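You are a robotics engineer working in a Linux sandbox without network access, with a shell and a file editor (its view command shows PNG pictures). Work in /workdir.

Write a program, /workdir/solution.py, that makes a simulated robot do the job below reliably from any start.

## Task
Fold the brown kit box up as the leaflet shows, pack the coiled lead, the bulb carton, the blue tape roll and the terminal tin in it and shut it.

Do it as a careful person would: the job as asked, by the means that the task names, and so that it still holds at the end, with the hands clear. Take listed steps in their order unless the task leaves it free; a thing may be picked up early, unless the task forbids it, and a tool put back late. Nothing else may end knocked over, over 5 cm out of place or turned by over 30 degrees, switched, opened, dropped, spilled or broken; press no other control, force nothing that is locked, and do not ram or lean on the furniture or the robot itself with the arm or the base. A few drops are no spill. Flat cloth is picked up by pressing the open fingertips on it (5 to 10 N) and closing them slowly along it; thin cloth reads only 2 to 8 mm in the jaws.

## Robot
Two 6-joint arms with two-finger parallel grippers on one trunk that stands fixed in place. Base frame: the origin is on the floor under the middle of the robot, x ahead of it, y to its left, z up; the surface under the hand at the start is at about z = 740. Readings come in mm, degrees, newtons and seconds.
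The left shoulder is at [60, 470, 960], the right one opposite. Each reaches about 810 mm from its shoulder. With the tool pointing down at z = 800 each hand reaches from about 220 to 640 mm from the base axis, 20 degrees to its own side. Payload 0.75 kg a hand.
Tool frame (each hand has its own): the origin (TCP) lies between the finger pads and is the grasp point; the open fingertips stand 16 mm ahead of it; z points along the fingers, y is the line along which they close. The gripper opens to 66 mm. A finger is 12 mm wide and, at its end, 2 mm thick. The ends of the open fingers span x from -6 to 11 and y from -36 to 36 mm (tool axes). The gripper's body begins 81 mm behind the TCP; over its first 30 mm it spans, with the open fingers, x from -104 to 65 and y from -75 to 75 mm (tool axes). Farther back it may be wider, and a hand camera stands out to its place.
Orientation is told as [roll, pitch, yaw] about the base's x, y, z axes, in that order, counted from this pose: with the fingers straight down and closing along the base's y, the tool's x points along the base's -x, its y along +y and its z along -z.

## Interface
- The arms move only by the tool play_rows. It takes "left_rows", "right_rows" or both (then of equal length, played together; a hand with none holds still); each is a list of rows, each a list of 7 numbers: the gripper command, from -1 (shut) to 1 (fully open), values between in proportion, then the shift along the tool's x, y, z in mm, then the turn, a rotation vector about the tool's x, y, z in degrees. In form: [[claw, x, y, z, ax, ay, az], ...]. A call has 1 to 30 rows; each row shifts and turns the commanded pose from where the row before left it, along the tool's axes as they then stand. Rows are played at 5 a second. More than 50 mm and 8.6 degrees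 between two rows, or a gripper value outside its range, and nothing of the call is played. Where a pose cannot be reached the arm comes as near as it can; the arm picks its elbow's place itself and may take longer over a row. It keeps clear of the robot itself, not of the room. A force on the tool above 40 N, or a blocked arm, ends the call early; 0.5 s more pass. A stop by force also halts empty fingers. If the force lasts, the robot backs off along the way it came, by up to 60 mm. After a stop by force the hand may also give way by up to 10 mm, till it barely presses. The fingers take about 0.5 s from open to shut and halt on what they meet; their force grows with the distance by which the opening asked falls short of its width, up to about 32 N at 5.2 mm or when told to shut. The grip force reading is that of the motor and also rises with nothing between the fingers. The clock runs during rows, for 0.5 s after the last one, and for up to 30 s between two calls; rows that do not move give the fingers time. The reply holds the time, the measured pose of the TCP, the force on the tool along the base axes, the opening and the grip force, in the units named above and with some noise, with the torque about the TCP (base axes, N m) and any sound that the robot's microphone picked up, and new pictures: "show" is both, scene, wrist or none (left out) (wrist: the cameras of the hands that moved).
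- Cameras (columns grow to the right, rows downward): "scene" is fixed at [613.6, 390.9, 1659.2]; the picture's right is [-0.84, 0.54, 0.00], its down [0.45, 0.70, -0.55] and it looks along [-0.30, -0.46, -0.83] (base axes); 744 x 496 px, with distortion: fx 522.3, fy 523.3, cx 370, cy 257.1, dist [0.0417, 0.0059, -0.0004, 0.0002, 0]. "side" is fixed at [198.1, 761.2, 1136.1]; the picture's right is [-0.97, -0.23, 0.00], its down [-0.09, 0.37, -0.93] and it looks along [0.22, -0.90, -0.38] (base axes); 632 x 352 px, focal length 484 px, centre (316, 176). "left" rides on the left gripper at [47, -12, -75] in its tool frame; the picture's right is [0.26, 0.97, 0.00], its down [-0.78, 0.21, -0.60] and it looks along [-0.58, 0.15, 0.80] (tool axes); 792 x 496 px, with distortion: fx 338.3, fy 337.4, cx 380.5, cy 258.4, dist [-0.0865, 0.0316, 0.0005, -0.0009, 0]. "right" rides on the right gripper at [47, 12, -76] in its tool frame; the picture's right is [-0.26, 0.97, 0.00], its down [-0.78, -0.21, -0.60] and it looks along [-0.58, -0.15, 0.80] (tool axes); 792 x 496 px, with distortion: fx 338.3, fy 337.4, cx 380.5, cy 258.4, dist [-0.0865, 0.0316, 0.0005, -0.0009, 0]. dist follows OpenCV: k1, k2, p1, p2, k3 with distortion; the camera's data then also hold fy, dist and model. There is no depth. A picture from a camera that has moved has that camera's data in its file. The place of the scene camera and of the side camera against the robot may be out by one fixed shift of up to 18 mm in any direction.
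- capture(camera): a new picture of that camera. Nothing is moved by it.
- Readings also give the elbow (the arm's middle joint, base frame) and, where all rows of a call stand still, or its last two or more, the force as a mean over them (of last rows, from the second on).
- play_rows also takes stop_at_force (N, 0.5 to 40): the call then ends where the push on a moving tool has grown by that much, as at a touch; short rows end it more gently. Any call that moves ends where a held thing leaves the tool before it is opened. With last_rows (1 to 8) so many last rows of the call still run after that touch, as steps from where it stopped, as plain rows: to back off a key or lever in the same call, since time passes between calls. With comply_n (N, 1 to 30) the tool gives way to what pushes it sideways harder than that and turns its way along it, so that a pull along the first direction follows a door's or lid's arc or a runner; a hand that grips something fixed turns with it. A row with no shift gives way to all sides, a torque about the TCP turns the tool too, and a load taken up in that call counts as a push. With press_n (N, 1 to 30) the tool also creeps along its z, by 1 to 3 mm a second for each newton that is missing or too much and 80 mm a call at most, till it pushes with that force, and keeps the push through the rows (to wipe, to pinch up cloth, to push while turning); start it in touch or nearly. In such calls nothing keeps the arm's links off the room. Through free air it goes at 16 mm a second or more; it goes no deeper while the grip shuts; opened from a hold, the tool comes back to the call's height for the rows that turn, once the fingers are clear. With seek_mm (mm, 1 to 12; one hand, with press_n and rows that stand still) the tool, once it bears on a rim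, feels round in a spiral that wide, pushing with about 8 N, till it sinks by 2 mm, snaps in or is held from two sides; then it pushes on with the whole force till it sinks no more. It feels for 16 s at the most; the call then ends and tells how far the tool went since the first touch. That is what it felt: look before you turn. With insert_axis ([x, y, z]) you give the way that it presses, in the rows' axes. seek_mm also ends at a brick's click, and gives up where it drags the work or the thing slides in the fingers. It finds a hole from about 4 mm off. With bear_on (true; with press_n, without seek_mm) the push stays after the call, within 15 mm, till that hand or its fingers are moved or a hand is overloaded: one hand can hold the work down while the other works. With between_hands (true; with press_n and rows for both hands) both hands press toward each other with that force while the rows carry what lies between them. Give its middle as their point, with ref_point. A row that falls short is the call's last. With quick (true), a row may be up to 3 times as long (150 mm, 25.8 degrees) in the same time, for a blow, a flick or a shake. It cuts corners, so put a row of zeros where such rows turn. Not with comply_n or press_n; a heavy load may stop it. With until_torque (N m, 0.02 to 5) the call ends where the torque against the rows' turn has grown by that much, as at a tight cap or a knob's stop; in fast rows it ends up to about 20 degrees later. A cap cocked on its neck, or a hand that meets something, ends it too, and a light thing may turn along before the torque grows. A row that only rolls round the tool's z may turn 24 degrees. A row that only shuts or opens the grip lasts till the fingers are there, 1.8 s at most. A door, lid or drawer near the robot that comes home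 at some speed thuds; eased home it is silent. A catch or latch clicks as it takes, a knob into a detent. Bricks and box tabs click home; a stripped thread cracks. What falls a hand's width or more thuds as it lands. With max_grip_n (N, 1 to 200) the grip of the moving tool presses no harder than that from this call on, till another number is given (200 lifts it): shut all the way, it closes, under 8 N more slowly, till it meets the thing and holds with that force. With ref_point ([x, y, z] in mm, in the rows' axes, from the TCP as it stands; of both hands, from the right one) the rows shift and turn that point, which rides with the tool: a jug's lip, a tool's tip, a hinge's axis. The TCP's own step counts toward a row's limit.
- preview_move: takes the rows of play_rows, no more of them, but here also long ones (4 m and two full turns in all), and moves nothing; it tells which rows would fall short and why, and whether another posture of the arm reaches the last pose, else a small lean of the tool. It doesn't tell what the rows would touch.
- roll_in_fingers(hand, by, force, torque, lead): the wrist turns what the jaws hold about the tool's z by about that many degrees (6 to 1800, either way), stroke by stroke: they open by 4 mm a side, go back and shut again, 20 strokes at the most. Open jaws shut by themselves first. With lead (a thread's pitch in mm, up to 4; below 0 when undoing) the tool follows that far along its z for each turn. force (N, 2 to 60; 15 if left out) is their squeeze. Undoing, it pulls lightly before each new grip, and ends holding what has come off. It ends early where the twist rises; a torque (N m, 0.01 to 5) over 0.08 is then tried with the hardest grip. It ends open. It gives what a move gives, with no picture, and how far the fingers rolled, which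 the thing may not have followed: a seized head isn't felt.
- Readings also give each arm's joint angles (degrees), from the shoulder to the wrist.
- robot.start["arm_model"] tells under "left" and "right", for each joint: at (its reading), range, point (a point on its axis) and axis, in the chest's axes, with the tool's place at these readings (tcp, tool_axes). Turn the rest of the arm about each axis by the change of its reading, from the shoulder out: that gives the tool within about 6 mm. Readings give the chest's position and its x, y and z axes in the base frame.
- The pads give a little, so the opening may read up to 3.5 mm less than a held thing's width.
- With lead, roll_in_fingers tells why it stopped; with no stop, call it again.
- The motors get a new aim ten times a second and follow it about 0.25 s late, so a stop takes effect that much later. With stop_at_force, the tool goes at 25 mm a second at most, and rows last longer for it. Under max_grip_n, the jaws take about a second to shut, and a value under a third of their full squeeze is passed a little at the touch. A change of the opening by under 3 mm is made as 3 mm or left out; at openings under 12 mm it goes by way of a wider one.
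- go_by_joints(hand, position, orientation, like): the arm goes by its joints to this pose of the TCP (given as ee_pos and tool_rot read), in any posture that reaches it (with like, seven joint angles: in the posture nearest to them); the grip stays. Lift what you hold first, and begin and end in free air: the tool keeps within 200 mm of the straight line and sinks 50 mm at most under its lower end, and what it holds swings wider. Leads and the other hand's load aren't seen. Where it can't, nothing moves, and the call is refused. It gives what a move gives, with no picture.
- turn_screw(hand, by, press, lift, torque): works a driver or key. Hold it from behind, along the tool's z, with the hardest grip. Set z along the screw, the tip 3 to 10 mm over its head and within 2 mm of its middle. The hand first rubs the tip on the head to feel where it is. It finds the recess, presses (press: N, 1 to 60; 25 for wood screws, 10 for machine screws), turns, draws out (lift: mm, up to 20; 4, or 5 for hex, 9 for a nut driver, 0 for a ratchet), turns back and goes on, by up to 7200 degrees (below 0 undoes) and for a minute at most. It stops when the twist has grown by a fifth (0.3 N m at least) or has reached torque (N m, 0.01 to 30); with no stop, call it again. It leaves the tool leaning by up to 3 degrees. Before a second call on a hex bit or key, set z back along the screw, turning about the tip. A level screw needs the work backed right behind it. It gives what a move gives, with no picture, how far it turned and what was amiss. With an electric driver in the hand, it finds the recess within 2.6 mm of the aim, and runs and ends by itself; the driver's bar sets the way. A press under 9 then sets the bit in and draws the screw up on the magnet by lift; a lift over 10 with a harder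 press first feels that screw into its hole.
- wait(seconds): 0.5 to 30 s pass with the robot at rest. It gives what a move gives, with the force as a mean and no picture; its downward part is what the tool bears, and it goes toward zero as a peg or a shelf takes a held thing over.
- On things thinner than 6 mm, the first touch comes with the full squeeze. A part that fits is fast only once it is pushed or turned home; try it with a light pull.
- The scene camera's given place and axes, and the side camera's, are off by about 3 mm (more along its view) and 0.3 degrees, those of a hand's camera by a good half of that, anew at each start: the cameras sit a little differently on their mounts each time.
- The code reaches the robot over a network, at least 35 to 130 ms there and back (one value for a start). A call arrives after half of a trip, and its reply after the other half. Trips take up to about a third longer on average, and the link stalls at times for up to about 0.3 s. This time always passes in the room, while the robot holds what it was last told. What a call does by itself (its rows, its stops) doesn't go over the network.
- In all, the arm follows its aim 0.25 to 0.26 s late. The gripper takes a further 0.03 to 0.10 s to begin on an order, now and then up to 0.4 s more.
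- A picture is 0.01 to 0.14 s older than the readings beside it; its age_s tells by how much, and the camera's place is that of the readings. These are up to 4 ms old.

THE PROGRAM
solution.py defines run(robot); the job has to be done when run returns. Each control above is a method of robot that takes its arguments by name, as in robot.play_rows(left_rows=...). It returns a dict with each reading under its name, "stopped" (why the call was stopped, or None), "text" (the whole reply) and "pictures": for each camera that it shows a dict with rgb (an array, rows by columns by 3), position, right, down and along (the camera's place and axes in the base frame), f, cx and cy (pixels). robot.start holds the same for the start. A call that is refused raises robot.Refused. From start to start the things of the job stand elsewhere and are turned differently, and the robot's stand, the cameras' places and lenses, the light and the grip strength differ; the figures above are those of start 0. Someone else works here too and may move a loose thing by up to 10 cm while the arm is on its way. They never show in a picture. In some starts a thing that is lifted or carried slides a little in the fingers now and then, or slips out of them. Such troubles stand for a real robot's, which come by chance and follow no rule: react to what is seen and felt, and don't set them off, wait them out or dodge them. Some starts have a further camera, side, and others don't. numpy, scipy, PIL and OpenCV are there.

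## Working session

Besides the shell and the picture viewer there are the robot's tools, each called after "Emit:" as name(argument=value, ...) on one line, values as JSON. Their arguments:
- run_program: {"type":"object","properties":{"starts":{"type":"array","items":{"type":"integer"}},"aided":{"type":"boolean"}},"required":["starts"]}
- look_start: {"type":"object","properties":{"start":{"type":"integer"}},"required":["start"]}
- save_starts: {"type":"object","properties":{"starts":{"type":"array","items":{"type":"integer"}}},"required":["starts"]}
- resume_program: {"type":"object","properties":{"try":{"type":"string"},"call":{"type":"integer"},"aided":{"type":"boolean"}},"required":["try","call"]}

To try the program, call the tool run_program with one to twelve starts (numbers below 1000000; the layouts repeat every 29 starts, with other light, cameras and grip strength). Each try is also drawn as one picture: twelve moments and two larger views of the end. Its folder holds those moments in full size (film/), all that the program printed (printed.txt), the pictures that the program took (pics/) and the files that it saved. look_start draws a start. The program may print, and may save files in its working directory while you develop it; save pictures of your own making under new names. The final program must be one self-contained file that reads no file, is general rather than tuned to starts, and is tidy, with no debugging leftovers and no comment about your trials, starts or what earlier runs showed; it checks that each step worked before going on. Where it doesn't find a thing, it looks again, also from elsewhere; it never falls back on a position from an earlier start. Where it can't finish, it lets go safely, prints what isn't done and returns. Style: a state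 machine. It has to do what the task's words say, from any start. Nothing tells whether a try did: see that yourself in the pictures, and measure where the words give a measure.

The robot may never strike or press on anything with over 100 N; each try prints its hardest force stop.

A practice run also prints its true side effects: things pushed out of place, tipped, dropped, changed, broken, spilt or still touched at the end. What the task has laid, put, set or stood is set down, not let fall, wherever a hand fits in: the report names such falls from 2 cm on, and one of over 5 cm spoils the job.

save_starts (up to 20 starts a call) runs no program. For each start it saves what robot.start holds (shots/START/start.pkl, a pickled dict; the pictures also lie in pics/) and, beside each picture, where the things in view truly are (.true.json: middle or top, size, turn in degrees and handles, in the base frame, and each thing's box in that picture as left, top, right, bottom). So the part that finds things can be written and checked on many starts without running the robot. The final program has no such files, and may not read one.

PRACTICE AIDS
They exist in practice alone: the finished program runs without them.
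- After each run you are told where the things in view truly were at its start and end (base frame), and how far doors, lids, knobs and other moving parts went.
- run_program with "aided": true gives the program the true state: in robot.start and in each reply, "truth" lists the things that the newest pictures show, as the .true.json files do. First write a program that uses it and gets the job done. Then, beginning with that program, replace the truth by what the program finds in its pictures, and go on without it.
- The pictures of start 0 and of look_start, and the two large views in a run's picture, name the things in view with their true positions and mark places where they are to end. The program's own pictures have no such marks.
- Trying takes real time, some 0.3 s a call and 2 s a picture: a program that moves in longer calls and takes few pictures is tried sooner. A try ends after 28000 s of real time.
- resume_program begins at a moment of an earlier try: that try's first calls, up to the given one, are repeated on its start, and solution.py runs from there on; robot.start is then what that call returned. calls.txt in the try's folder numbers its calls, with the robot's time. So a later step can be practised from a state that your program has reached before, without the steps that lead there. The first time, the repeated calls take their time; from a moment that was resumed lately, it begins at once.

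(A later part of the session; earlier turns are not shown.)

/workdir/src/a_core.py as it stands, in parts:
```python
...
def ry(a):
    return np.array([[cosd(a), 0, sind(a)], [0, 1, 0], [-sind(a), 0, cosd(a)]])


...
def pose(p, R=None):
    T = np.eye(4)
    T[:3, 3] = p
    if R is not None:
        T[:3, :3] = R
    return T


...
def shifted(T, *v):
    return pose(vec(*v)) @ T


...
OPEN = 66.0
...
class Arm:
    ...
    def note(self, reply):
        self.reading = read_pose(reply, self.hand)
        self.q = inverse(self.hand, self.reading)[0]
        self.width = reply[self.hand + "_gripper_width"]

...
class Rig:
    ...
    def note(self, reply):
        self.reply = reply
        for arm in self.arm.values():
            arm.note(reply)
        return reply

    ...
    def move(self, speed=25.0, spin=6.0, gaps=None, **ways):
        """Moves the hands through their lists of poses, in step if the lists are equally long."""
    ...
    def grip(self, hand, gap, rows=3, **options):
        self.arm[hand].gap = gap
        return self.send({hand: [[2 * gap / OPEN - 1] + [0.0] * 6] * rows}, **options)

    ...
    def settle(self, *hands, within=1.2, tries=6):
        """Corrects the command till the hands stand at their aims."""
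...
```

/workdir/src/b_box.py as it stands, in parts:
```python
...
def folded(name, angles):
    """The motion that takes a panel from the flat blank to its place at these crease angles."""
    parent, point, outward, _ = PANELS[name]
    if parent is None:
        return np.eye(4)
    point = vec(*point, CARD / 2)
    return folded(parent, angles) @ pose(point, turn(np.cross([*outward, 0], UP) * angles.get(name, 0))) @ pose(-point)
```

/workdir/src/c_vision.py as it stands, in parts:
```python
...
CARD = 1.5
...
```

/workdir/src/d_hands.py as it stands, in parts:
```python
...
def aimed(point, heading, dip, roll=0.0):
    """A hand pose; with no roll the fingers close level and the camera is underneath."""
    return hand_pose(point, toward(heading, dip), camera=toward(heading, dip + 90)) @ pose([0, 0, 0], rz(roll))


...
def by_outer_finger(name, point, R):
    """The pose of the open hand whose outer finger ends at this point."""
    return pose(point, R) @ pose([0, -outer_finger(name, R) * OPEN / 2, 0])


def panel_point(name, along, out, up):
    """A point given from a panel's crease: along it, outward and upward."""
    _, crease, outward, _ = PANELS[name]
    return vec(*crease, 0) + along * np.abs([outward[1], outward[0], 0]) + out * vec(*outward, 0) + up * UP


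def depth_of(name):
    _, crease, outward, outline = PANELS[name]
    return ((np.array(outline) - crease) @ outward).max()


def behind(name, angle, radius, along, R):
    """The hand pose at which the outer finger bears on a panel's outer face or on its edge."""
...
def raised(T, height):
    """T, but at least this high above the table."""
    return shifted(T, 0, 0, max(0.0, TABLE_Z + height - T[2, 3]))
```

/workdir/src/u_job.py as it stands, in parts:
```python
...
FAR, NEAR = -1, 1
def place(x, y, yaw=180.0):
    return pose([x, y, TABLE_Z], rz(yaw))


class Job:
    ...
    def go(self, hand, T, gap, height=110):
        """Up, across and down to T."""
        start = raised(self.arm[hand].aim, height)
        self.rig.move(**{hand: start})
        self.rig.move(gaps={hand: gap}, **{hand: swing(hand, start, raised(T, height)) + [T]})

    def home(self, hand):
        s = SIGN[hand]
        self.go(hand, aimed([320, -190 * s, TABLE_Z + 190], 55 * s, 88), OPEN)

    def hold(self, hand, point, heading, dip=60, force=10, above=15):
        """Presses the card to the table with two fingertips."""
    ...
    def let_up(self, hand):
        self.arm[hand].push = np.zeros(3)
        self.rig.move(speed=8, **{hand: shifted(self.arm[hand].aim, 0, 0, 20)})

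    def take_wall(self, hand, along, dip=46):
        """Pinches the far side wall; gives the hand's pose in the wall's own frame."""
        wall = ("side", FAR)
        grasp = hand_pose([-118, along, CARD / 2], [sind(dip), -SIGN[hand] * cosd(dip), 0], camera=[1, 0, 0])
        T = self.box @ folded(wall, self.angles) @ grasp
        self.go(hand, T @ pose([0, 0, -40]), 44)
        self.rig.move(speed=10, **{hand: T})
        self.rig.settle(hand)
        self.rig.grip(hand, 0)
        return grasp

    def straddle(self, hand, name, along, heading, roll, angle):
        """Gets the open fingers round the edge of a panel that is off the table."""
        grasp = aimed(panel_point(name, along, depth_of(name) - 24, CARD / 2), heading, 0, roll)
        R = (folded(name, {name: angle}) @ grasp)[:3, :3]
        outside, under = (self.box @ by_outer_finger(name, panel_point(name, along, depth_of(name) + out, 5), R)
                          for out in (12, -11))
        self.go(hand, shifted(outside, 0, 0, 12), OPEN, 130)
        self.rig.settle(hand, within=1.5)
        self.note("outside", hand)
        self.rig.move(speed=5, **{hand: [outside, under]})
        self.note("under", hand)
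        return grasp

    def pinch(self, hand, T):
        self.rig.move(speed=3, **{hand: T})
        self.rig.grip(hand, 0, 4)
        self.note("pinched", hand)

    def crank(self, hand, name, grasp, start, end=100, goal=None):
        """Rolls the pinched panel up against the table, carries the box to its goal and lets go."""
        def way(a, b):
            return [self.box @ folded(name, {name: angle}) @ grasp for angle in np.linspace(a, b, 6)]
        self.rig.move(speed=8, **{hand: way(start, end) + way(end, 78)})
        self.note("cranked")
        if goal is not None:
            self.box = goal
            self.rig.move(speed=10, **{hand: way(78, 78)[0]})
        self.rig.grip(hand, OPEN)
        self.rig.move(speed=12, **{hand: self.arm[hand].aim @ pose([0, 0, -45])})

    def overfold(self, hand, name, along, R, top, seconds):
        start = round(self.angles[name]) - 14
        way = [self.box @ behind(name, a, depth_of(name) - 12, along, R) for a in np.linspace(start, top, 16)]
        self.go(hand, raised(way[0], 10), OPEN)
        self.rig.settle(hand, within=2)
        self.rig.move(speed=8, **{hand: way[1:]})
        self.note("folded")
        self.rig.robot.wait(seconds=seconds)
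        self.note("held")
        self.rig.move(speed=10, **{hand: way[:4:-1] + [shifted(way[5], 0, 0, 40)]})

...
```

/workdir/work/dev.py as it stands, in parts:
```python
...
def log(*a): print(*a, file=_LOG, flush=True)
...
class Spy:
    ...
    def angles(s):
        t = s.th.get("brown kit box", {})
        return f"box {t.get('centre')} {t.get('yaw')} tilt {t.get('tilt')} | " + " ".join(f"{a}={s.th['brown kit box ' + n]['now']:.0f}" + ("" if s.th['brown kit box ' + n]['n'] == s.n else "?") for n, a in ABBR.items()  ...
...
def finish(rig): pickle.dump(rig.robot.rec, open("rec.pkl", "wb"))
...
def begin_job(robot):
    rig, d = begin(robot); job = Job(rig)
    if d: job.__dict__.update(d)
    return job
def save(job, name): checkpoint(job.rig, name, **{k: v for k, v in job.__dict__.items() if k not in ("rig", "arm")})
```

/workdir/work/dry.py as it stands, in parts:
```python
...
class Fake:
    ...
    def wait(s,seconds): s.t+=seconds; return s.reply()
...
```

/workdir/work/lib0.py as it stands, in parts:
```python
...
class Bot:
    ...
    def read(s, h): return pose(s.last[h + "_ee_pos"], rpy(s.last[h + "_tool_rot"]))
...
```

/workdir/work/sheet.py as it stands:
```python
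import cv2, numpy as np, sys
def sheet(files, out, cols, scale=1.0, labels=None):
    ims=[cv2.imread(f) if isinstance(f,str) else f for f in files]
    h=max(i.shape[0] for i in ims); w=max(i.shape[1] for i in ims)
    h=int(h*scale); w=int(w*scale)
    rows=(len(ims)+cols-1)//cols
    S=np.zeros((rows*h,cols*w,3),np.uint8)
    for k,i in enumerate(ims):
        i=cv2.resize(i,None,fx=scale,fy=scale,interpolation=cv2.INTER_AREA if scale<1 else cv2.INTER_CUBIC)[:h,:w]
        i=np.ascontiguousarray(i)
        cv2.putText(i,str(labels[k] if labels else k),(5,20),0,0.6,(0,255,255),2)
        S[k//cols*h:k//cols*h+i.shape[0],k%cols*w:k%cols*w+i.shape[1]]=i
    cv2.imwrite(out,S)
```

```bash
cd /workdir; cat src/c_vision.py src/t_task.py; for f in dev.py build.py d.sh last.sh vs.py env.py geom.py dry.py e14.py t.py; do echo "#### $f"; cat work/$f; done
```

```text
# ---------------------------------------------------------------- pictures

TABLE_Z = 740.0
CARD = 1.5


class View:
    """One picture with its camera."""

    def __init__(self, name, shot, arm=None):
        self.name, self.rgb = name, np.asarray(shot["rgb"])
        self.smooth = cv2.GaussianBlur(self.rgb.astype(np.float32), (0, 0), 0.8)
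        self.focal = vec(shot["f"], shot.get("fy", shot["f"]))
        self.centre = vec(shot["cx"], shot["cy"])
        self.dist = np.array(shot.get("dist", [0.0] * 5), float)
        u, _, v = np.linalg.svd(np.column_stack([shot["right"], shot["down"], shot["along"]]))
        self.pose = self.given = pose(shot["position"], u @ v)
        if arm:
            self.on_hand = pose(CAMERA_PLACE[name], (inv(arm.reading) @ self.given)[:3, :3])
            self.q = inverse(name, self.given @ inv(self.on_hand))[0]
            self.pose = forward(name, self.q + arm.offset) @ self.on_hand @ arm.mount

    def project(self, points, camera=None):
        camera = self.pose if camera is None else camera
        X = (np.asarray(points, float) - camera[:3, 3]) @ camera[:3, :3]
        depth = np.maximum(X[..., 2], 1e-3)
        x, y = np.clip(X[..., 0] / depth, -3, 3), np.clip(X[..., 1] / depth, -3, 3)
        k1, k2, p1, p2 = self.dist[:4]
        r = np.minimum(x * x + y * y, 2.5)
        k = 1 + k1 * r + k2 * r * r
        return np.stack([x * k + 2 * p1 * x * y + p2 * (r + 2 * x * x),
                         y * k + p1 * (r + 2 * y * y) + 2 * p2 * x * y], -1) * self.focal + self.centre

    def colours(self, uv):
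        return np.stack([map_coordinates(self.smooth[..., k], [uv[..., 1], uv[..., 0]], order=1) for k in range(3)], -1)


HALF_OUTLINE = [(0, -193.3), (30, -193.3), (32, -195.8), (62, -195.8), (64, -193.3), (80.5, -193.3), (83.3, -143.1),
                (88.5, -141.3), (126.5, -141.3), (136.3, -122), (136.3, -83), (137.8, -82), (137.8, 82), (136.3, 83),
                (136.3, 122), (126.5, 142), (88.5, 142), (82.5, 144), (92, 146.5), (101, 153), (114.9, 171), (126.4, 193.3),
                (126.4, 277.3), (82.2, 294.6), (77.2, 300.8), (65.5, 344.5), (0, 344.5)]


def outline_samples():
    points, normals = [], []
    for a, b in zip(np.array(HALF_OUTLINE[:-1]), np.array(HALF_OUTLINE[1:])):
        if norm(b - a) > 14:
            t = unit(b - a)
            for d in np.linspace(3, norm(b - a) - 3, int(norm(b - a) / 6)):
                for side in (1, -1):
                    points.append([side * (a[0] + d * t[0]), a[1] + d * t[1], CARD])
                    normals.append([side * t[1], -t[0], 0])
    return np.array(points), np.array(normals)


OUTLINE, OUTWARD = outline_samples()


def find_outline(view, camera, reach):
    """Where the flat blank's outline really is, for a camera pose in the blank's frame."""
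    uv = view.project(OUTLINE, camera)
    along = view.project(OUTLINE + np.cross(UP, OUTWARD), camera) - uv
    across = along[:, ::-1] * [1, -1] / (norm(along, axis=1)[:, None] + 1e-9)
    across *= np.sign((across * (view.project(OUTLINE + OUTWARD, camera) - uv)).sum(1))[:, None]
    steps = np.arange(-reach - 3, reach + 3.01, 0.5)
    colour = view.colours(uv[:, None] + across[:, None] * steps[:, None])
    brown, light = colour[..., 0] - colour[..., 2], colour.mean(-1)
    tint = brown / (light + 1)
    fall = (brown[:, :-4] - brown[:, 4:])[:, 4:-4]
    fall[(light[:, :-12] < 50) | (light[:, 12:] < 50) | (tint[:, :-12] - tint[:, 12:] < 0.17)] = 0
    k, i = np.clip(fall.argmax(1), 1, fall.shape[1] - 2), np.arange(len(uv))
    a, b, c = fall[i, k - 1], fall[i, k], fall[i, k + 1]
    found = (b > 9) & (b >= a) & (b >= c) & (a > 0) & (c > 0)
    offset = steps[k + 6] + 0.25 * (a - c) / (a - 2 * b + c - 1e-9)
    return OUTLINE[found], (uv + across * offset[:, None])[found], across[found]


def nudge(x):
    return pose(x[:3], turn(x[3:6]))


def lock_on(view, camera, reaches=(50, 30, 15, 8, 4)):
    """Fits a camera's pose in the blank's frame to the blank's outline."""
    x = np.zeros(6)
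    for reach in reaches:
        points, uv, across = find_outline(view, camera @ nudge(x), reach)
        x, r, _ = robust_fit(lambda x: ((view.project(points, camera @ nudge(x)) - uv) * across).sum(1),
                             x, [20] * 3 + [4] * 3, max(0.6, reach / 6))
    good = abs(r) < 1.5
    return points[good], uv[good], across[good]


def calibrate(rig, views, box):
    """Fits the joints' offsets, the cameras' mounts and the blank's pose to pictures of the flat blank."""
    edges = [lock_on(v, inv(box) @ v.pose) for v in views]
    shifts = {h: np.median([mount_from_fingers(v)[0] for v in views if v.name == h], 0) for h in HANDS}

    def unpack(x):
        parts = {h: (x[12 * k:12 * k + 6], pose(shifts[h]) @ nudge(x[12 * k + 6:12 * k + 12])) for k, h in enumerate(HANDS)}
        return parts, box @ pose([x[24], x[25], 0], rz(x[26]))

    def residuals(x):
        parts, blank = unpack(x)
        out = []
        for v, (points, uv, across) in zip(views, edges):
            offset, mount = parts[v.name]
            camera = inv(blank) @ forward(v.name, v.q + offset) @ v.on_hand @ mount
            out.append(((v.project(points, camera) - uv) * across).sum(1) / 3)
        return np.concatenate(out)

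    x, r, _ = robust_fit(residuals, np.zeros(27), ([1.5] * 6 + [0.4] * 3 + [0.2] * 3) * 2 + [20, 20, 3], 0.5, 7)
    parts, box = unpack(x)
    for h in HANDS:
        arm = rig.arm[h]
        arm.offset, arm.mount = parts[h]
        arm.aim = forward(h, arm.q_aim + arm.offset)
    return box, 3 * np.median(abs(r)), [len(e[0]) for e in edges]



CAMERA_PLACE = {"left": vec(43.2, -12.3, -90.8), "right": vec(43.2, 12.3, -90.8)}
# The silhouette of an open finger: for each edge its ends and its outward direction (y to be signed by finger).
FINGER_EDGES = [((-4.6, 32.5, -2), (-18.3, 36.2, -40), (-1, 0, 0)),
                ((-3.7, 32.5, -0.8), (3.7, 32.5, -0.8), (0, -1, 1)),
                ((5.7, 35.4, -3), (12.6, 47.7, -35), (1, 0, 0))]


def finger_edges(view, camera, reach, model=FINGER_EDGES):
    points, outward = [], []
    for a, b, out in model:
        for side in (1, -1):
            for s in np.linspace(0, 1, 8):
                flip = vec(1, side, 1)
                points.append((vec(*a) + s * (vec(*b) - a)) * flip)
                outward.append((unit(vec(*b) - a) * flip, vec(*out) * flip))
    points, outward = np.array(points), np.array(outward)
    uv = view.project(points, camera)
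    along = view.project(points + outward[:, 0], camera) - uv
    across = along[:, ::-1] * [1, -1] / norm(along, axis=1)[:, None]
    across *= np.sign((across * (view.project(points + outward[:, 1], camera) - uv)).sum(1))[:, None]
    steps = np.arange(-reach, reach + 0.01, 0.5)
    light = view.colours(uv[:, None] + across[:, None] * steps[:, None]).max(-1)
    rise = (light[:, 4:] - light[:, :-4]) * (light[:, :-4] < 70)
    k = rise.argmax(1)
    found = rise.max(1) > 15
    return points[found], (uv + across * steps[k + 2][:, None])[found], across[found], found


def mount_from_fingers(view):
    """The shift of a hand camera on its mount, from where it sees its open fingers."""
    x = np.zeros(3)
    for reach in (25, 12, 5):
        points, uv, across, _ = finger_edges(view, view.on_hand @ pose(x), reach)
        x, r, _ = robust_fit(lambda x: ((view.project(points, view.on_hand @ pose(x)) - uv) * across).sum(1),
                             x, [3] * 3, reach / 5)
    return x, r


def park(hand):
    return hand_pose([330, -400 * SIGN[hand], 980], -UP, camera=[-1, 0, 0])


def survey_poses(hand, target):
    s = SIGN[hand]
    heading = atand(*(target - shoulder(hand))[1::-1])
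    for out, side, roll, distance in ((10, 25, 70, 270), (35, 15, -20, 230), (5, 0, -50, 300), (-5, -25, -110, 250),
                                      (25, -25, 20, 240)):
        R = rz(heading) @ ry(-out) @ rx(s * side) @ rz(s * roll) @ np.diag([-1.0, 1.0, -1.0])
        T = pose(target - R @ (unit([-0.35, 0, 0.93]) * distance + CAMERA_PLACE[hand]), R)
        while inverse(hand, T)[1] < 5 or apply(T, [-125, 0, -130])[0] > 650:
            T = shifted(T, *(-5 * toward(heading, 0)))
        yield T


def survey(rig, box):
    views = []
    for hand, other in (HANDS, HANDS[::-1]):
        rig.move(**{other: park(other)})
        for T in survey_poses(hand, apply(box, [0, 40, 0])):
            rig.move(**{hand: T})
            rig.grip(hand, OPEN)
            views.append(rig.picture(hand))
    return calibrate(rig, views, box)
#### dev.py


# ================================================================ DEV
import pickle, os, base64, time
np.set_printoptions(precision=1, suppress=True, linewidth=200)
_LOG = open("dev.txt", "w")
def log(*a): print(*a, file=_LOG, flush=True)
ABBR = {"left side": "LS", "right side": "RS", "left front ear": "LFE", "right front ear": "RFE", "left back ear": "LBE", "right back ear": "RBE",
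        "front wall": "FW", "wall top": "WT", "inner wall": "IW", "back wall": "BW", "lid": "LID", "lid flap": "FL", "left lid wing": "LW", "right lid wing": "RW"}
class Spy:
    def __init__(s, robot):
        s.robot, s.start, s.n, s.th, s.rec = robot, robot.start, CALL0, {}, []
        s.Refused = robot.Refused
        s.see(robot.start)
    def see(s, r):
        for t in r.get("truth", []): s.th[t["name"]] = dict(t, n=s.n)
    def __getattr__(s, k):
        def f(**kw):
            r = getattr(s.robot, k)(**kw); s.n += 1; s.see(r)
            for key, val in r.items():
                if "sound" in key or "heard" in key: log("   SOUND", s.n, key, val)
            if r.get("stopped"): log("   STOPPED", s.n, r["stopped"])
            s.rec.append((s.n, k, kw, {a: b for a, b in r.items() if a != "pictures"}))
            return r
        return f
    def angles(s):
        t = s.th.get("brown kit box", {})
        return f"box {t.get('centre')} {t.get('yaw')} tilt {t.get('tilt')} | " + " ".join(f"{a}={s.th['brown kit box ' + n]['now']:.0f}" + ("" if s.th['brown kit box ' + n]['n'] == s.n else "?") for n, a in ABBR.items() if 'brown kit box ' + n in s.th and abs(s.th['brown kit box ' + n]['now']) > 1.5)
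def true_box(rig):
    t = rig.robot.th["brown kit box"]; return pose([*t["centre"][:2], TABLE_Z], rz(t["yaw"]))
def show(rig, tag, *cams, box=None):
    for c in cams:
        v = rig.picture(c); os.makedirs("v", exist_ok=True)
        n = rig.robot.n
        cv2.imwrite(f"v/{n:04d}_{tag}_{c}.png".replace(" ", "_"), v.rgb[:, :, ::-1])
    B = inv(box) if box is not None else np.eye(4)
    log(f"[{rig.robot.n}] {tag}:", rig.robot.angles())
    if box is not None:
        log("      ", *[f"{h[0].upper()} at {(B @ rig.arm[h].at)[:3, 3]} miss {B[:3, :3] @ rig.miss(h)} w {rig.arm[h].width}" for h in HANDS if norm((B @ rig.arm[h].at)[:3, 3]) < 330])
def checkpoint(rig, name, **data):
    pickle.dump(dict(call=rig.robot.n, reply=dict({k: v for k, v in rig.reply.items() if k != 'pictures'}, truth=list(rig.robot.th.values())), arms={h: dict(a.__dict__) for h, a in rig.arm.items()}, data=data), open(f"ck_{name}.pkl", "wb"))
    log("CHECKPOINT", name, rig.robot.n)
def begin(robot):
    global RIG
    RIG = rig = Rig(Spy(robot))
    if not STATE: return rig, None
    st = pickle.loads(base64.b64decode(STATE))
    for h, a in rig.arm.items(): a.__dict__.update(st["arms"][h]); a.__dict__.pop("lag", 0)
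    return rig, st["data"]
def finish(rig): pickle.dump(rig.robot.rec, open("rec.pkl", "wb"))
KEYS = {"left side": ("side", -1), "right side": ("side", 1), "left front ear": ("ear", -1, -1), "right front ear": ("ear", 1, -1), "left back ear": ("ear", -1, 1), "right back ear": ("ear", 1, 1),
        "front wall": "front", "wall top": "top", "inner wall": "inner", "back wall": "back", "lid": "lid", "lid flap": "flap", "left lid wing": ("wing", -1), "right lid wing": ("wing", 1)}
def true_angles(rig):
    return {k: rig.robot.th["brown kit box " + n]["now"] for n, k in KEYS.items() if "brown kit box " + n in rig.robot.th}
def _note(self, tag, *cams): show(self.rig, tag, *cams, box=self.box)
def _look(self):
    if not DRY: self.box = true_box(self.rig); self.angles = true_angles(self.rig)
    else: self.angles = {k: 55 for k in [("side", -1), ("side", 1), ("wing", 1), ("wing", -1), "flap"]}
    show(self.rig, "look")
Job.note, Job.true_look = _note, _look
if not hasattr(Job, "look"): Job.look = _look
DRY = False
def begin_job(robot):
    rig, d = begin(robot); job = Job(rig)
    if d: job.__dict__.update(d)
    return job
def save(job, name): checkpoint(job.rig, name, **{k: v for k, v in job.__dict__.items() if k not in ("rig", "arm")})
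#### build.py
"""build.py EXPERIMENT [runs/NNN/ck_name.pkl]"""
import sys,glob,base64,pickle
src=''.join(open(f).read() for f in sorted(glob.glob('/workdir/src/[a-y]_*.py')))
st='';call=0
if len(sys.argv)>2:
    raw=open(sys.argv[2],'rb').read(); st=base64.b64encode(raw).decode(); call=pickle.loads(raw)['call']
    print('resume',sys.argv[2].split('/')[-2],'call',call)
src+=f'\nSTATE={st!r}\nCALL0={call}\n'+open('/workdir/work/dev.py').read()+open(sys.argv[1]).read()
compile(src,'solution.py','exec')
open('/workdir/solution.py','w').write(src)
#### d.sh
#!/bin/bash
# d.sh EXP CK : build and dry-run
cd /workdir; python3 work/build.py work/$1.py $2; ALL=1 W=200 python3 work/dry.py ${2:+/workdir/$2} 2>&1 | sed -E 's/^(\[[0-9]+\] [^:]*):.*/\1/' | cut -c1-150 | tail -${3:-70} | paste -sd' '
#### last.sh
#!/bin/bash
d=$(ls -d /workdir/runs/* | tail -1); echo $d; cut -c1-${2:-200} $d/dev.txt | tail -${1:-60}; tail -3 $d/printed.txt | cut -c1-200
#### vs.py
"""vs.py RUN [pattern] [cols] [scale] [from] [to]: sheet of the v/ pictures"""
import sys,glob,os
from sheet import sheet
a=sys.argv[1:]+[None]*6
run=sorted(glob.glob('/workdir/runs/*'+(a[0] if a[0]!='last' else '')+'*'))[-1]
f=sorted(glob.glob(run+'/v/*'+(a[1] or '')+'*'))[int(a[4] or 0):int(a[5] or 999)]
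sheet(f,'/workdir/work/s.png',int(a[2] or 3),float(a[3] or 0.7),[os.path.basename(x)[:-4] for x in f])
#### env.py
import sys,pickle,glob,json,os
exec(''.join(open(f).read() for f in sorted(glob.glob('/workdir/src/[a-y]_*.py'))))
from sheet import sheet
np.set_printoptions(precision=1,suppress=True,linewidth=200)
def start(i): return pickle.load(open(f'/workdir/shots/{i}/start.pkl','rb'))
def truth0(i):
    th={}
    for f in glob.glob(f'/workdir/shots/{i}/pics/000_*.true.json'):
        for t in json.load(open(f))['things']: th[t['name']]=t
    return th
exec(open('/workdir/work/geom.py').read())
#### geom.py
"""offline clearance model (needs src loaded)"""
from scipy.spatial import ConvexHull
def _box(x0,x1,y0,y1,z0,z1): return np.array([[x,y,z] for x in (x0,x1) for y in (y0,y1) for z in (z0,z1)],float)
def hand_parts(hand,gap):
    g=gap/2; parts={}
    for s in (1,-1):
        parts['f%+d'%s]=np.array([(x,s*(g+y),z) for x,y,z in [(-6,0,0),(4,0,0),(-6,1.5,0),(4,1.5,0),(-29,2,-62),(20,2,-62),(-29,28,-62),(20,28,-62),(-23,2,-88),(15,2,-88),(-23,28,-88),(15,28,-88)]],float)
    parts['rail']=_box(-32,15,-75,75,-118,-88)
    c=-12 if hand=='left' else 12
    parts['cam']=np.vstack([_box(40,61,c-11,c+11,-110,-87),_box(15,40,c-5,c+5,-106,-98)])
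    parts['dummy']=np.vstack([_box(-108,-60,-24,24,-155,-108),_box(-60,-40,-17,17,-150,-120)])
    parts['body']=_box(-44,22,-25,25,-235,-118)
    return parts
def cloud(V,step=5.0):
    H=ConvexHull(V); out=[]
    for tri in H.simplices:
        a,b,c=V[tri]; n=int(max(norm(a-b),norm(b-c),norm(c-a))/step)+1
        i,j=np.meshgrid(range(n+1),range(n+1)); m=i+j<=n
        out.append(a+(b-a)*i[m][:,None]/n+(c-a)*j[m][:,None]/n)
    P=np.vstack(out); _,k=np.unique(np.round(P/ (step*0.6)),axis=0,return_index=True)
    return np.vstack([V,P[k]])
_C={}
def hand_model(hand,gap):
    key=(hand,round(gap))
    if key not in _C:
        parts=hand_parts(hand,round(gap)); _C[key]={k:(cloud(V,3 if k[0]=='f' else 7),ConvexHull(V).equations) for k,V in parts.items()}
    return _C[key]
def sd_convex(P,eq): return (P@eq[:,:3].T+eq[:,3]).max(1)
def panel_cloud(name,step=3.0):
    if name not in _C:
        poly=np.array(PANELS[name][3],np.float32); lo,hi=poly.min(0),poly.max(0)
        P=[(x,y) for x in np.arange(lo[0],hi[0],step) for y in np.arange(lo[1],hi[1],step) if cv2.pointPolygonTest(poly,(float(x),float(y)),False)>0]
        for a,b in zip(poly,np.roll(poly,1,0)): P+=list(np.linspace(a,b,int(norm(a-b)/2)+2))
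        _C[name]=np.column_stack([np.array(P),np.full(len(P),0.75)])
    return _C[name]
PLAT=ConvexHull(_box(-300,180,-700,700,790,833)).equations
def table_eq(edge): return ConvexHull(_box(edge,900,-700,900,700,740)).equations
LEAF=ConvexHull(_box(650,800,-380,120,740,1005)).equations
def clear(hand,T,gap,box=None,angles=None,other=None,edge=240,limit=6.0):
    """all (what, part, distance) under limit"""
    out=[]; M=hand_model(hand,gap); Ti=inv(T); tab=table_eq(edge)
    for k,(P,eq) in M.items():
        W=apply(T,P)
        for n,e in (('table',tab),('plat',PLAT),('leaf',LEAF)):
            d=sd_convex(W,e).min()
            if d<limit: out.append((n,k,round(d,1)))
        if other is not None:
            oh,oT,og=other; Q=apply(inv(oT),W)
            for ok,(_,oe) in hand_model(oh,og).items():
                d=sd_convex(Q,oe).min()
                if d<limit+6: out.append(('other.'+ok,k,round(d,1)))
    if box is not None:
        for name in PANELS:
            Q=apply(Ti@box@folded(name,angles),panel_cloud(name))
            for k,(P,eq) in M.items():
                d=sd_convex(Q,eq).min()-0.75
                if d<limit: out.append((name,k,round(d,1)))
    return out
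def draw(box,angles,hands,eye,target=None,size=(520,420),f=900,extra=()):
    target=apply(box,[0,0,30]) if target is None else np.array(target,float); eye=target+np.array(eye,float)
    z=unit(target-eye); x=unit(np.cross(z,UP if abs(z[2])<0.99 else [1,0,0])); y=np.cross(z,x); R=np.column_stack([x,y,z])
    faces=[]
    for name in PANELS:
        P=apply(box@folded(name,angles),np.column_stack([PANELS[name][3],np.full(len(PANELS[name][3]),0.75)]))
        for i in range(1,len(P)-1): faces.append((P[[0,i,i+1]],(110,165,205)))
    for h,T,g in hands:
        for k,V in hand_parts(h,g).items():
            for tri in ConvexHull(V).simplices: faces.append((apply(T,V[tri]),(200,120,90) if h=='left' else (90,170,90)))
    for V,col in [(_box(240,800,-500,500,730,739.5),(225,225,225)),(_box(140,180,-500,500,790,833),(120,120,120))]+list(extra):
        for tri in ConvexHull(V).simplices: faces.append((V[tri],col))
    im=np.full((size[1],size[0],3),255,np.uint8); zb=np.zeros(size[::-1]); 
    for P,col in faces:
        X=(P-eye)@R
        if X[:,2].min()<20: continue
        uv=X[:,:2]/X[:,2:]*f+np.array(size)/2
        lo=np.clip(np.floor(uv.min(0)).astype(int),0,size); hi=np.clip(np.ceil(uv.max(0)).astype(int)+1,0,size)
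        A=np.column_stack([uv,np.ones(3)])
        if (hi<=lo).any() or abs(np.linalg.det(A))<1e-6: continue
        u,v=np.meshgrid(np.arange(lo[0],hi[0]),np.arange(lo[1],hi[1])); w=np.stack([u,v,np.ones_like(u)],-1)@inv(A)
        iz=w@(1/X[:,2]); m=(w.min(-1)>=-1e-6)&(iz>zb[lo[1]:hi[1],lo[0]:hi[0]])
        n=unit(np.cross(P[1]-P[0],P[2]-P[0])); sh=0.5+0.5*abs(n@unit([0.35,0.5,0.8]))
        zb[lo[1]:hi[1],lo[0]:hi[0]][m]=iz[m]; im[lo[1]:hi[1],lo[0]:hi[0]][m]=np.array(col)*sh
    return im
def hp(point,heading,dip,roll=0):
    """hand pose: roll 0 = camera underneath"""
    return hand_pose(point,toward(heading,dip),camera=toward(heading,dip+90))@pose([0,0,0],rz(roll))
def check(hand,path,gap,box=None,angs=None,other=None,limit=4,skip=()):
    m=[inverse(hand,T) for T in path]; worst={}
    for i,T in enumerate(path):
        for w,k,d in clear(hand,T,gap,box if angs else None,angs[i] if angs else None,other,limit=limit):
            if k[0]=='f' and w in skip: continue
            worst[f'{k}~{w}']=min(float(d),worst.get(f'{k}~{w}',99))
    Q=np.array([q for q,_ in m])
    return round(float(min(x for _,x in m)),1),round(float(abs(np.diff(Q,axis=0)).max()),0) if len(Q)>1 else 0,worst,Q
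def room(hand,T,gap,edge=240):
    d=(99,'')
    for k,(P,eq) in hand_model(hand,gap).items():
        W=apply(T,P[::3])
        for n,e in (('plat',PLAT),('leaf',LEAF)): d=min(d,(round(float(sd_convex(W,e).min())),k+'~'+n))
        if k[0]!='f': d=min(d,(round(float(apply(T,hand_parts(hand,gap)[k])[:,2].min()-740)),k+'~table'))
    return d
def score(hand,path,gap):
    dense=[path[0]]+[blend(a,b,t) for a,b in zip(path,path[1:]) for t in np.linspace(0,1,7)[1:]]
    m=[inverse(hand,T) for T in dense]; Q=np.array([q for q,_ in m])
    mg=min(x for _,x in m); jump=abs(np.diff(Q,axis=0)).max() if len(Q)>1 else 0
    if mg<0 or jump>60: return -99,f'reach {mg:.0f} q4 {Q[0,3]:.0f}>{Q[-1,3]:.0f} q5 {Q[:,4].min():.0f} q6 {Q[0,5]:.0f}>{Q[-1,5]:.0f}'
    r=min(room(hand,T,gap) for T in path)
    return min(mg,Q[:,4].min()-8,r[0]),f'reach {mg:.0f} q4 {Q[:,3].min():.0f}..{Q[:,3].max():.0f} q5 {Q[:,4].min():.0f} q6 {Q[:,5].min():.0f}..{Q[:,5].max():.0f} room {r}'
#### dry.py
"""dry.py: runs solution.py against an ideal robot (no physics); reports reach failures and room/hand clearances"""
import sys,os,pickle,glob
os.makedirs('/tmp/dry',exist_ok=True); src=open('/workdir/solution.py').read(); os.chdir('/tmp/dry')
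G={}; exec(compile(src,'solution.py','exec'),G); G['DRY']=True; exec(open('/workdir/work/geom.py').read(),G); globals().update({k:v for k,v in G.items() if k[0]!='_'})
class Fake:
    class Refused(Exception): pass
    def __init__(s,start): s.start=start; s.r=dict(start); s.T={h:read_pose(start,h)@inv(TIP) for h in HANDS}; s.gap={h:start[h+'_gripper_width'] for h in HANDS}; s.n=0; s.t=0; s.rig=None; s.seen={}
    def reply(s):
        for h in HANDS:
            s.r[h+'_ee_pos']=s.T[h][:3,3].tolist(); s.r[h+'_tool_rot']=Rotation.from_matrix(s.T[h][:3,:3]@np.diag([-1.,1,-1])).as_euler('xyz',degrees=True).tolist(); s.r[h+'_gripper_width']=s.gap[h]
        s.r['stopped']=None; return dict(s.r)
    def play_rows(s,**kw):
        s.n+=1; n=max(len(kw.get(h+'_rows',[])) for h in HANDS); s.t+=0.2*n+0.7; worst={}
        for i in range(n):
            for h in HANDS:
                if h+'_rows' in kw:
                    r=kw[h+'_rows'][i]; assert norm(r[1:4])<50 and norm(r[4:])<8.6,r
                    s.T[h]=s.T[h]@pose(r[1:4],turn(r[4:])); s.gap[h]=(r[0]+1)*33
            A={h:forward(h,inverse(h,s.T[h]@TIP)[0]+G['RIG'].arm[h].offset) for h in HANDS}
            for h,o in (HANDS,HANDS[::-1]):
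                if h+'_rows' in kw and (i%2 or i==n-1):
                    for w,k,d in clear(h,A[h],s.gap[h],other=(o,A[o],s.gap[o]),limit=4):
                        if not (w=='table' and k[0]=='f'): worst[h[0]+'.'+k+'~'+w]=min(d,worst.get(h[0]+'.'+k+'~'+w,99))
        if worst: G['log']('   DRY',{k:float(v) for k,v in worst.items()})
        return s.reply()
    def wait(s,seconds): s.t+=seconds; return s.reply()
    def capture(s,camera): return {'pictures':{camera:s.start['pictures'][camera]}}
st=pickle.load(open('/workdir/shots/5/start.pkl','rb'))
if len(sys.argv)>1:
    rec=pickle.load(open(sys.argv[1],'rb')); st=dict(st,**rec['reply'])
try: G['run'](Fake(st))
finally: print(''.join(l[:int(os.environ.get('W',150))].rstrip('\n')+'\n' for l in open('dev.txt') if 'DRY' in l or l[0]=='[' and os.environ.get('ALL') or l[0] not in '[ '))
#### e14.py
def run(robot):
    job = begin_job(robot)
    job.rig.move(left=job.arm[F].aim @ pose([0, 0, -40]))
    job.home(F)
    try:
        job.far_side(); save(job, "far")
        job.near_side(); save(job, "near")
        job.overfold_sides(); save(job, "sides")
    except Trouble as e: log("TROUBLE", e)
    finish(job.rig)
#### t.py
from env import *
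import itertools
def scan(hand,name,s,point,hd0,out_dir,bxs,bys,inws,a0s,a1,n=8):
    out=[]
    for bx,by,inw,cam,a0 in itertools.product(bxs,bys,inws,(90,-90),a0s):
        box=pose([bx,by,740],rz(180))
        G=aimed([*point,0.75],hd0+s*inw,0,cam)
        P=[box@folded(name,{name:a})@G for a in np.linspace(a0,a1,3)]
        A=shifted(P[0],*(box[:3,:3]@out_dir*13-UP*6))
        sc,t=score(hand,[A,P[0]],66); sc2,t2=score(hand,P,2)
        out.append((round(min(sc,sc2)),bx,by,inw,cam,a0,t2,'| open',t[-26:]))
    print(name,hand)
    for o in sorted(out,reverse=True)[:n]: print('  ',*o)

scan('left',("side",-1),-1,(-120,-30),90,vec(-1,0,0),(315,),(0,40),(40,50,60),(52,60),100,6)
scan('left',("side",1),1,(120,-30),90,vec(1,0,0),(435,445),(0,),(75,90),(54,60),100,6)
scan('right',("wing",-1),1,(-110,240),-90,vec(-1,0,0),(385,400,415),(0,),(35,45,55),(55,65),100,8)
scan('right',("wing",1),-1,(110,240),-90,vec(1,0,0),(385,400,415,430),(0,),(35,45,55,70,90),(55,65),100,12)
```

View /workdir/start0/pics/000_scene.png

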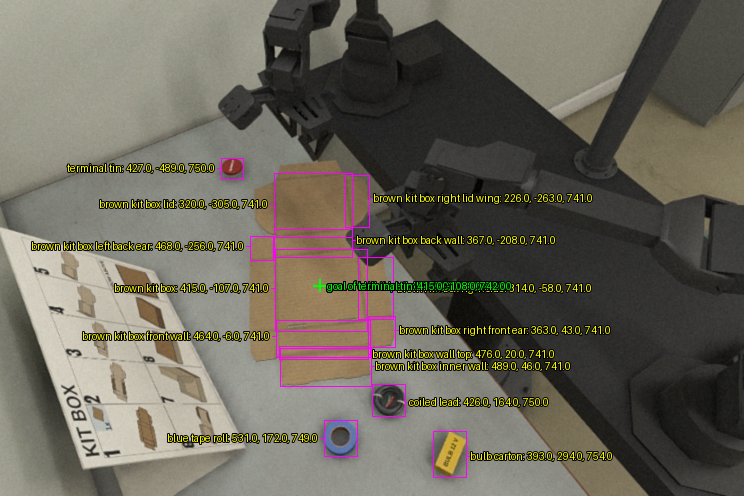

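```bash
cd /workdir; python3 - <<'E'
s=open('src/u_job.py').read()
i=s.index('    def take_wall'); 
s=s[:i]+'''    def straddle(self, hand, name, along, heading, roll, angle):
        """Gets the open fingers round the edge of a panel that is off the table."""
        grasp = aimed(panel_point(name, along, depth_of(name) - 24, CARD / 2), heading, 0, roll)
        R = (bent(name, angle) @ grasp)[:3, :3]
        outside, under = (self.box @ by_outer_finger(name, panel_point(name, along, depth_of(name) + out, 5), R)
                          for out in (12, -11))
        self.go(hand, shifted(outside, 0, 0, 12), OPEN, 130)
        self.rig.settle(hand, within=1.5)
        self.note("outside", hand)
        self.rig.move(speed=5, **{hand: [outside, under]})
        self.note("under", hand)
        return grasp

    def pinch(self, hand, T):
        self.rig.move(speed=3, **{hand: T})
        self.rig.grip(hand, 0, 4)
        self.note("pinched", hand)

    def crank(self, hand, name, grasp, *angles):
        """Rolls the pinched panel about its crease, against the table."""
        way = [a for start, end in zip(angles, angles[1:]) for a in np.linspace(start, end, 6)]
        self.rig.move(speed=8, **{hand: [self.box @ bent(name, a) @ grasp for a in way]})
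        self.note("cranked")

    def let_go(self, hand):
        self.rig.grip(hand, OPEN)
        self.rig.move(speed=12, **{hand: self.arm[hand].aim @ pose([0, 0, -45])})

    def tilt(self, side, angle):
        """Rolls the box by its handle so that this side comes off the table."""
        roll = pose([-side * 86, 0, 0], ry(-side * angle)) @ pose([side * 86, 0, 0])
        self.rig.move(speed=5, spin=2, **{F: self.box @ roll @ self.handle})

    def carry(self, goal):
        self.rig.move(speed=8, spin=2, **{F: goal @ self.handle})
        self.box = goal

    def overfold(self, hand, name, along, R, top, seconds):
        start = round(self.angles[name]) - 14
        way = [self.box @ behind(name, a, depth_of(name) - 12, along, R) for a in np.linspace(start, top, 16)]
        self.go(hand, raised(way[0], 10), OPEN)
        self.rig.settle(hand, within=2)
        self.rig.move(speed=8, **{hand: way[1:]})
        self.note("folded")
        self.rig.robot.wait(seconds=seconds)
        self.note("held")
        self.rig.move(speed=10, **{hand: way[:4:-1] + [shifted(way[5], 0, 0, 40)]})

    # ------------------------------------------------------------ folding

    def take_front(self):
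        press = self.box @ aimed([103, 60, 8], -45, 60, 90)
        self.go(B, press, 0)
        self.rig.settle(B)
        self.rig.move(speed=2, right=shifted(press, 0, 0, -14))
        self.note("seesaw", F)
        grasp = self.straddle(F, "inner", -20, 90, -90, 55)
        self.rig.move(speed=3, right=shifted(press, 0, 0, 15))
        self.hold(B, (0, 45), -90)
        self.pinch(F, self.box @ bent("inner", 55) @ grasp)
        self.crank(F, "inner", grasp, 55, 100, 65)
        self.handle = bent("inner", 65) @ grasp
        self.let_up(B)
        self.home(B)
        self.look()

    def raise_panel(self, name, side, along, heading, roll, angle):
        self.tilt(side, 9)
        self.note("tilted", B, "side")
        grasp = self.straddle(B, name, along, heading, roll, angle)
        self.tilt(side, 0)
        self.pinch(B, self.box @ bent(name, angle) @ grasp)
        self.crank(B, name, grasp, angle, 100, 70)
        self.let_go(B)
        self.home(B)
        self.look()

    def sides(self):
        self.carry(place(330, 0))
        self.look()
        self.raise_panel(("side", FAR), FAR, 30, -45, 90, 58)
        self.carry(place(442, 0))
        self.look()
        self.raise_panel(("side", NEAR), NEAR, 40, -175, -90, 60)
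        self.carry(place(385, 0))
        self.let_go(F)
        self.home(F)
        self.look()

    def overfold_sides(self):
        self.hold(B, (0, 45), -90)
        for s in (FAR, NEAR):
            self.overfold(F, ("side", s), -45, aimed([0, 0, 0], 90, 55)[:3, :3], 149, 10)
        self.let_up(B)
        self.home(F)
        self.home(B)
        self.look()
'''
open('src/u_job.py','w').write(s)
s=open('src/b_box.py').read()
s+='''

def bent(name, angle):
    """The same for one panel turned up by this angle; the inner wall shares it with the narrow strip before it."""
    return folded(name, {"top": angle / 2, "inner": angle / 2} if name == "inner" else {name: angle})
'''
open('src/b_box.py','w').write(s)
E
cat > work/e16.py <<'E'
def run(robot):
    job = begin_job(robot)
    job.rig.move(left=job.arm[F].aim @ pose([0, 0, -40]))
    job.home(F)
    try:
        job.take_front(); save(job, "handle")
        job.sides(); save(job, "raised")
        job.overfold_sides(); save(job, "sides")
    except Trouble as e: log("TROUBLE", e)
    finish(job.rig)
E
work/d.sh e16 runs/012_start5/ck_ready.pkl
```

```text
resume 012_start5 call 50
[63] seesaw [67] outside [69] under [79] pinched [80] cranked [83] look CHECKPOINT handle 83 [84] look [87] tilted [96] outside [98] under [102] pinched [103] cranked [107] look [108] look [111] tilted [115] outside [117] under [121] pinched [122] cranked [126] look [131] look CHECKPOINT raised 131 [146] folded [147] held [157] folded [158] held [164] look CHECKPOINT sides 164 
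```

Emit:
resume_program(try="012_start5", call=50, aided=true)

```text
start 5: the program ran to its end; ended at 226 s after 95 calls; force stops 1, the hardest at 40 N; side effects: kit box is still touched; picture: runs/023_start5/film.png
truly, at the start (base frame, mm): brown kit box middle [413.0, 9.0, 741.0], turned 179.0 degrees; coiled lead middle [277.0, 240.0, 750.0], turned 178.0 degrees; brown kit box inside top [413.0, 8.0, 742.0], turned 179.0 degrees; bulb carton middle [526.0, 295.0, 754.0], turned -119.0 degrees; blue tape roll middle [604.0, 184.0, 749.0], turned 116.0 degrees; terminal tin middle [328.0, -432.0, 750.0], turned 172.0 degrees; brown kit box right back ear middle [299.0, -101.0, 741.0], turned to 0.0 degrees (shut 90.0, open 0.0); brown kit box back wall middle [411.0, -103.0, 741.0], turned to -0.0 degrees (shut 90.0, open 0.0); brown kit box inner wall middle [416.0, 179.0, 741.0], turned to -0.0 degrees (shut 90.0, open 0.0); brown kit box right side middle [300.0, 11.0, 741.0], turned to -0.0 degrees (shut 90.0, open 0.0); brown kit box right lid wing middle [306.0, -212.0, 741.0], turned to 0.0 degrees (shut 90.0, open 0.0); brown kit box wall top middle [415.0, 150.0, 741.0], turned to -0.0 degrees (shut 90.0, open 0.0); brown kit box lid middle [409.0, -210.0, 741.0], turned to 0.0 degrees (shut 90.0, open 0.0); brown kit box front wall middle [415.0, 121.0, 741.0], turned to -0.0 degrees (shut 90.0, open 0.0); brown kit box left front ear middle [527.0, 119.0, 741.0], turned to -0.0 degrees (shut 90.0, open 0.0); brown kit box left back ear middle [524.0, -104.0, 741.0], turned to 0.0 degrees (shut 90.0, open 0.0)
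truly, at the end (base frame, mm): brown kit box middle [387.0, 1.0, 741.0], turned 178.0 degrees; coiled lead middle [277.0, 240.0, 750.0], turned 178.0 degrees; brown kit box inside top [387.0, 0.0, 742.0], turned 178.0 degrees; bulb carton middle [526.0, 295.0, 754.0], turned -119.0 degrees; blue tape roll middle [604.0, 184.0, 749.0], turned 116.0 degrees; terminal tin middle [328.0, -432.0, 750.0], turned 172.0 degrees; brown kit box left side middle [500.0, -2.0, 741.0], turned to 0.0 degrees (shut 90.0, open 0.0); brown kit box back wall middle [384.0, -111.0, 741.0], turned to 0.1 degrees (shut 90.0, open 0.0); brown kit box left front ear middle [503.0, 110.0, 741.0], turned to 0.0 degrees (shut 90.0, open 0.0); brown kit box front wall middle [390.0, 113.0, 742.0], turned to 1.7 degrees (shut 90.0, open 0.0); brown kit box right side middle [282.0, 4.0, 760.0], turned to 46.1 degrees (shut 90.0, open 0.0); brown kit box right back ear middle [280.0, -107.0, 760.0], turned to 0.7 degrees (shut 90.0, open 0.0); brown kit box left back ear middle [496.0, -113.0, 742.0], turned to 1.2 degrees (shut 90.0, open 0.0); brown kit box wall top middle [391.0, 142.0, 743.0], turned to 7.9 degrees (shut 90.0, open 0.0); brown kit box inner wall middle [392.0, 164.0, 761.0], turned to 32.4 degrees (shut 90.0, open 0.0); brown kit box lid middle [381.0, -218.0, 741.0], turned to -0.1 degrees (shut 90.0, open 0.0)
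truly, parts that move: brown kit box right back ear turns from 90 (shut) to 0 (open) degrees: 0 at the start, 0 to 0.8 on the way, 0.7 at the end; brown kit box back wall turns from 90 (shut) to 0 (open) degrees: -0 at the start, -2.8 to 2.7 on the way, 0.1 at the end; brown kit box inner wall turns from 90 (shut) to 0 (open) degrees: -0 at the start, -0 to 52.8 on the way, 32.4 at the end; brown kit box right side turns from 90 (shut) to 0 (open) degrees: -0 at the start, -1.2 to 69.7 on the way, 46.1 at the end; brown kit box right lid wing turns from 90 (shut) to 0 (open) degrees: 0 at the start, 0 to 0.2 on the way, 0.2 at the end; brown kit box wall top turns from 90 (shut) to 0 (open) degrees: -0 at the start, -0 to 18.8 on the way, 7.9 at the end; brown kit box lid turns from 90 (shut) to 0 (open) degrees: 0 at the start, -0.1 to 0.2 on the way, -0.1 at the end; brown kit box front wall turns from 90 (shut) to 0 (open) degrees: -0 at the start, -0 to 9 on the way, 1.7 at the end
```

```bash
cd /workdir; work/last.sh; cd work; python3 vs.py last "" 4 0.45
```

```text
/workdir/runs/023_start5
[61] seesaw: box [312.0, 10.0, 758.0] -177.0 tilt 13 | 
       L at [ -17.7 -179.7  191.3] miss [-2.3 -0.3  1.3] w 66.0 R at [101.3  57.2  -1.9] miss [-1.7 -2.8  4.1] w 0.0
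[67] outside: box [311.0, 11.0, 761.0] -177.0 tilt 16 | 
       L at [ -19.4 -181.8   35.9] miss [ 0.6 -1.   0. ] w 66.0 R at [101.   56.8  -2.6] miss [-2.  -3.2  3.4] w 0.0
[69] under: box [311.0, 11.0, 762.0] -177.0 tilt 16 | 
       L at [ -22.4 -158.    26. ] miss [-2.4 -0.2  2. ] w 66.0 R at [100.9  56.7  -2.7] miss [-2.1 -3.3  3.3] w 0.0
[79] pinched: box [314.0, 13.0, 741.0] -176.0 tilt 0 | FW=9 WT=19 IW=26
       L at [ -22.4 -158.7   28.9] miss [-2.4  0.6  2.7] w 1.5 R at [-2.6 42.5  3.8] miss [-2.6 -2.5  2.3] w 24.0
[80] cranked: box [314.0, 13.0, 741.0] -176.0 tilt 0 | FW=8 WT=12 IW=45
       L at [ -23.8 -155.5   30. ] miss [-3.8 -0.7  0.9] w 1.5 R at [-2.9 42.4  3.8] miss [-2.9 -2.6  2.3] w 24.0
[83] look: box [313.0, 13.0, 742.0] -177.0 tilt 0 | FW=7 WT=12 IW=45
CHECKPOINT handle 83
[84] look: box [324.0, 3.0, 742.0] 179.0 tilt 1 | FW=6 WT=12 IW=46
[87] tilted: box [322.0, 6.0, 755.0] 179.0 tilt 9 | FW=5 WT=12 IW=47
       L at [ -17.8 -155.7   46.9] miss [-3.6 -0.9  1.7] w 1.5 R at [  2.7 193.5 190.5] miss [2.  0.5 0.5] w 65.8
[92] outside: box [322.0, 6.0, 756.0] 180.0 tilt 9 | FW=5 WT=12 IW=46
       L at [ -17.1 -156.2   47.2] miss [-2.9 -1.3  2. ] w 1.5 R at [-121.5   30.4   34.3] miss [ 0.3  0.4 -0.2] w 65.8
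[94] under: box [322.0, 6.0, 756.0] 180.0 tilt 9 | FW=5 WT=12 IW=46
       L at [ -17.  -156.2   47.3] miss [-2.8 -1.4  2.1] w 1.5 R at [-100.2   29.2   26. ] miss [-1.4 -0.8  3.5] w 65.8
[98] pinched: box [314.0, 7.0, 742.0] 177.0 tilt 1 | FW=6 WT=12 IW=47
       L at [ -21.1 -155.3   30.2] miss [-1.1 -0.5  1.2] w 1.5 R at [-103.    28.6   31.1] miss [-2.2 -1.4  7. ] w 0.0
[99] cranked: box [314.0, 7.0, 742.0] 177.0 tilt 1 | FW=6 WT=12 IW=47
       L at [ -21.7 -155.    30.3] miss [-1.7 -0.2  1.3] w 1.5 R at [-96.1  29.   29.3] miss [-0.4 -1.   2.7] w 0.0
[103] look: box [315.0, 6.0, 742.0] 177.0 tilt 1 | FW=6 WT=12 IW=47
[104] look: box [433.0, 3.0, 742.0] 178.0 tilt 1 | FW=6 WT=12 IW=47
[107] tilted: box [431.0, 5.0, 761.0] 177.0 tilt 9 | LS=3 FW=4 WT=12 IW=49
       L at [ -29.7 -155.1   40.6] miss [-4.4 -0.3  1.7] w 1.5 R at [107.5 196.8 193. ] miss [1.3 0.  3. ] w 66.0
[116] outside: box [431.0, 5.0, 760.0] 177.0 tilt 9 | LS=3 FW=4 WT=12 IW=49
       L at [ -30.2 -154.8   40.1] miss [-4.8  0.   1.1] w 1.5 R at [121.4  42.2  32.1] miss [ 0.2  2.2 -1.4] w 66.0
[118] under: box [431.0, 5.0, 760.0] 177.0 tilt 9 | LS=3 FW=4 WT=12 IW=49
       L at [ -30.3 -154.8   40. ] miss [-4.9  0.   1. ] w 1.5 R at [98.1 39.5 20.8] miss [-0.2 -0.5 -0.7] w 66.0
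[122] pinched: box [435.0, 6.0, 743.0] 179.0 tilt 1 | RS=58 FW=6 WT=12 IW=46
       L at [ -25.3 -156.4   31.5] miss [-5.3 -1.5  2.5] w 1.5 R at [101.9  39.3  28.8] miss [ 1.8 -0.7  4.2] w 1.5
[123] cranked: box [435.0, 7.0, 742.0] 178.0 tilt 0 | RS=70 FW=9 WT=12 IW=44
       L at [ -25.3 -156.7   32. ] miss [-5.3 -1.8  3. ] w 1.5 R at [97.  36.7 30.9] miss [ 1.3 -3.3  4.2] w 1.5
[127] look: box [433.0, 5.0, 743.0] 178.0 tilt 1 | RS=46 FW=7 WT=12 IW=45
[132] look: box [383.0, 2.0, 741.0] 180.0 tilt 0 | RS=46? FW=2 WT=8 IW=33
CHECKPOINT raised 132
   STOPPED 145 stopped in row 7 (left hand): the force on the tool passed its limit at 40 N (the readings are from after the stop); the commanded pose is now the measured one
TROUBLE stopped in row 7 (left hand): the force on the tool passed its limit at 40 N (the readings are from after the stop); the commanded pose is now the measured one
```

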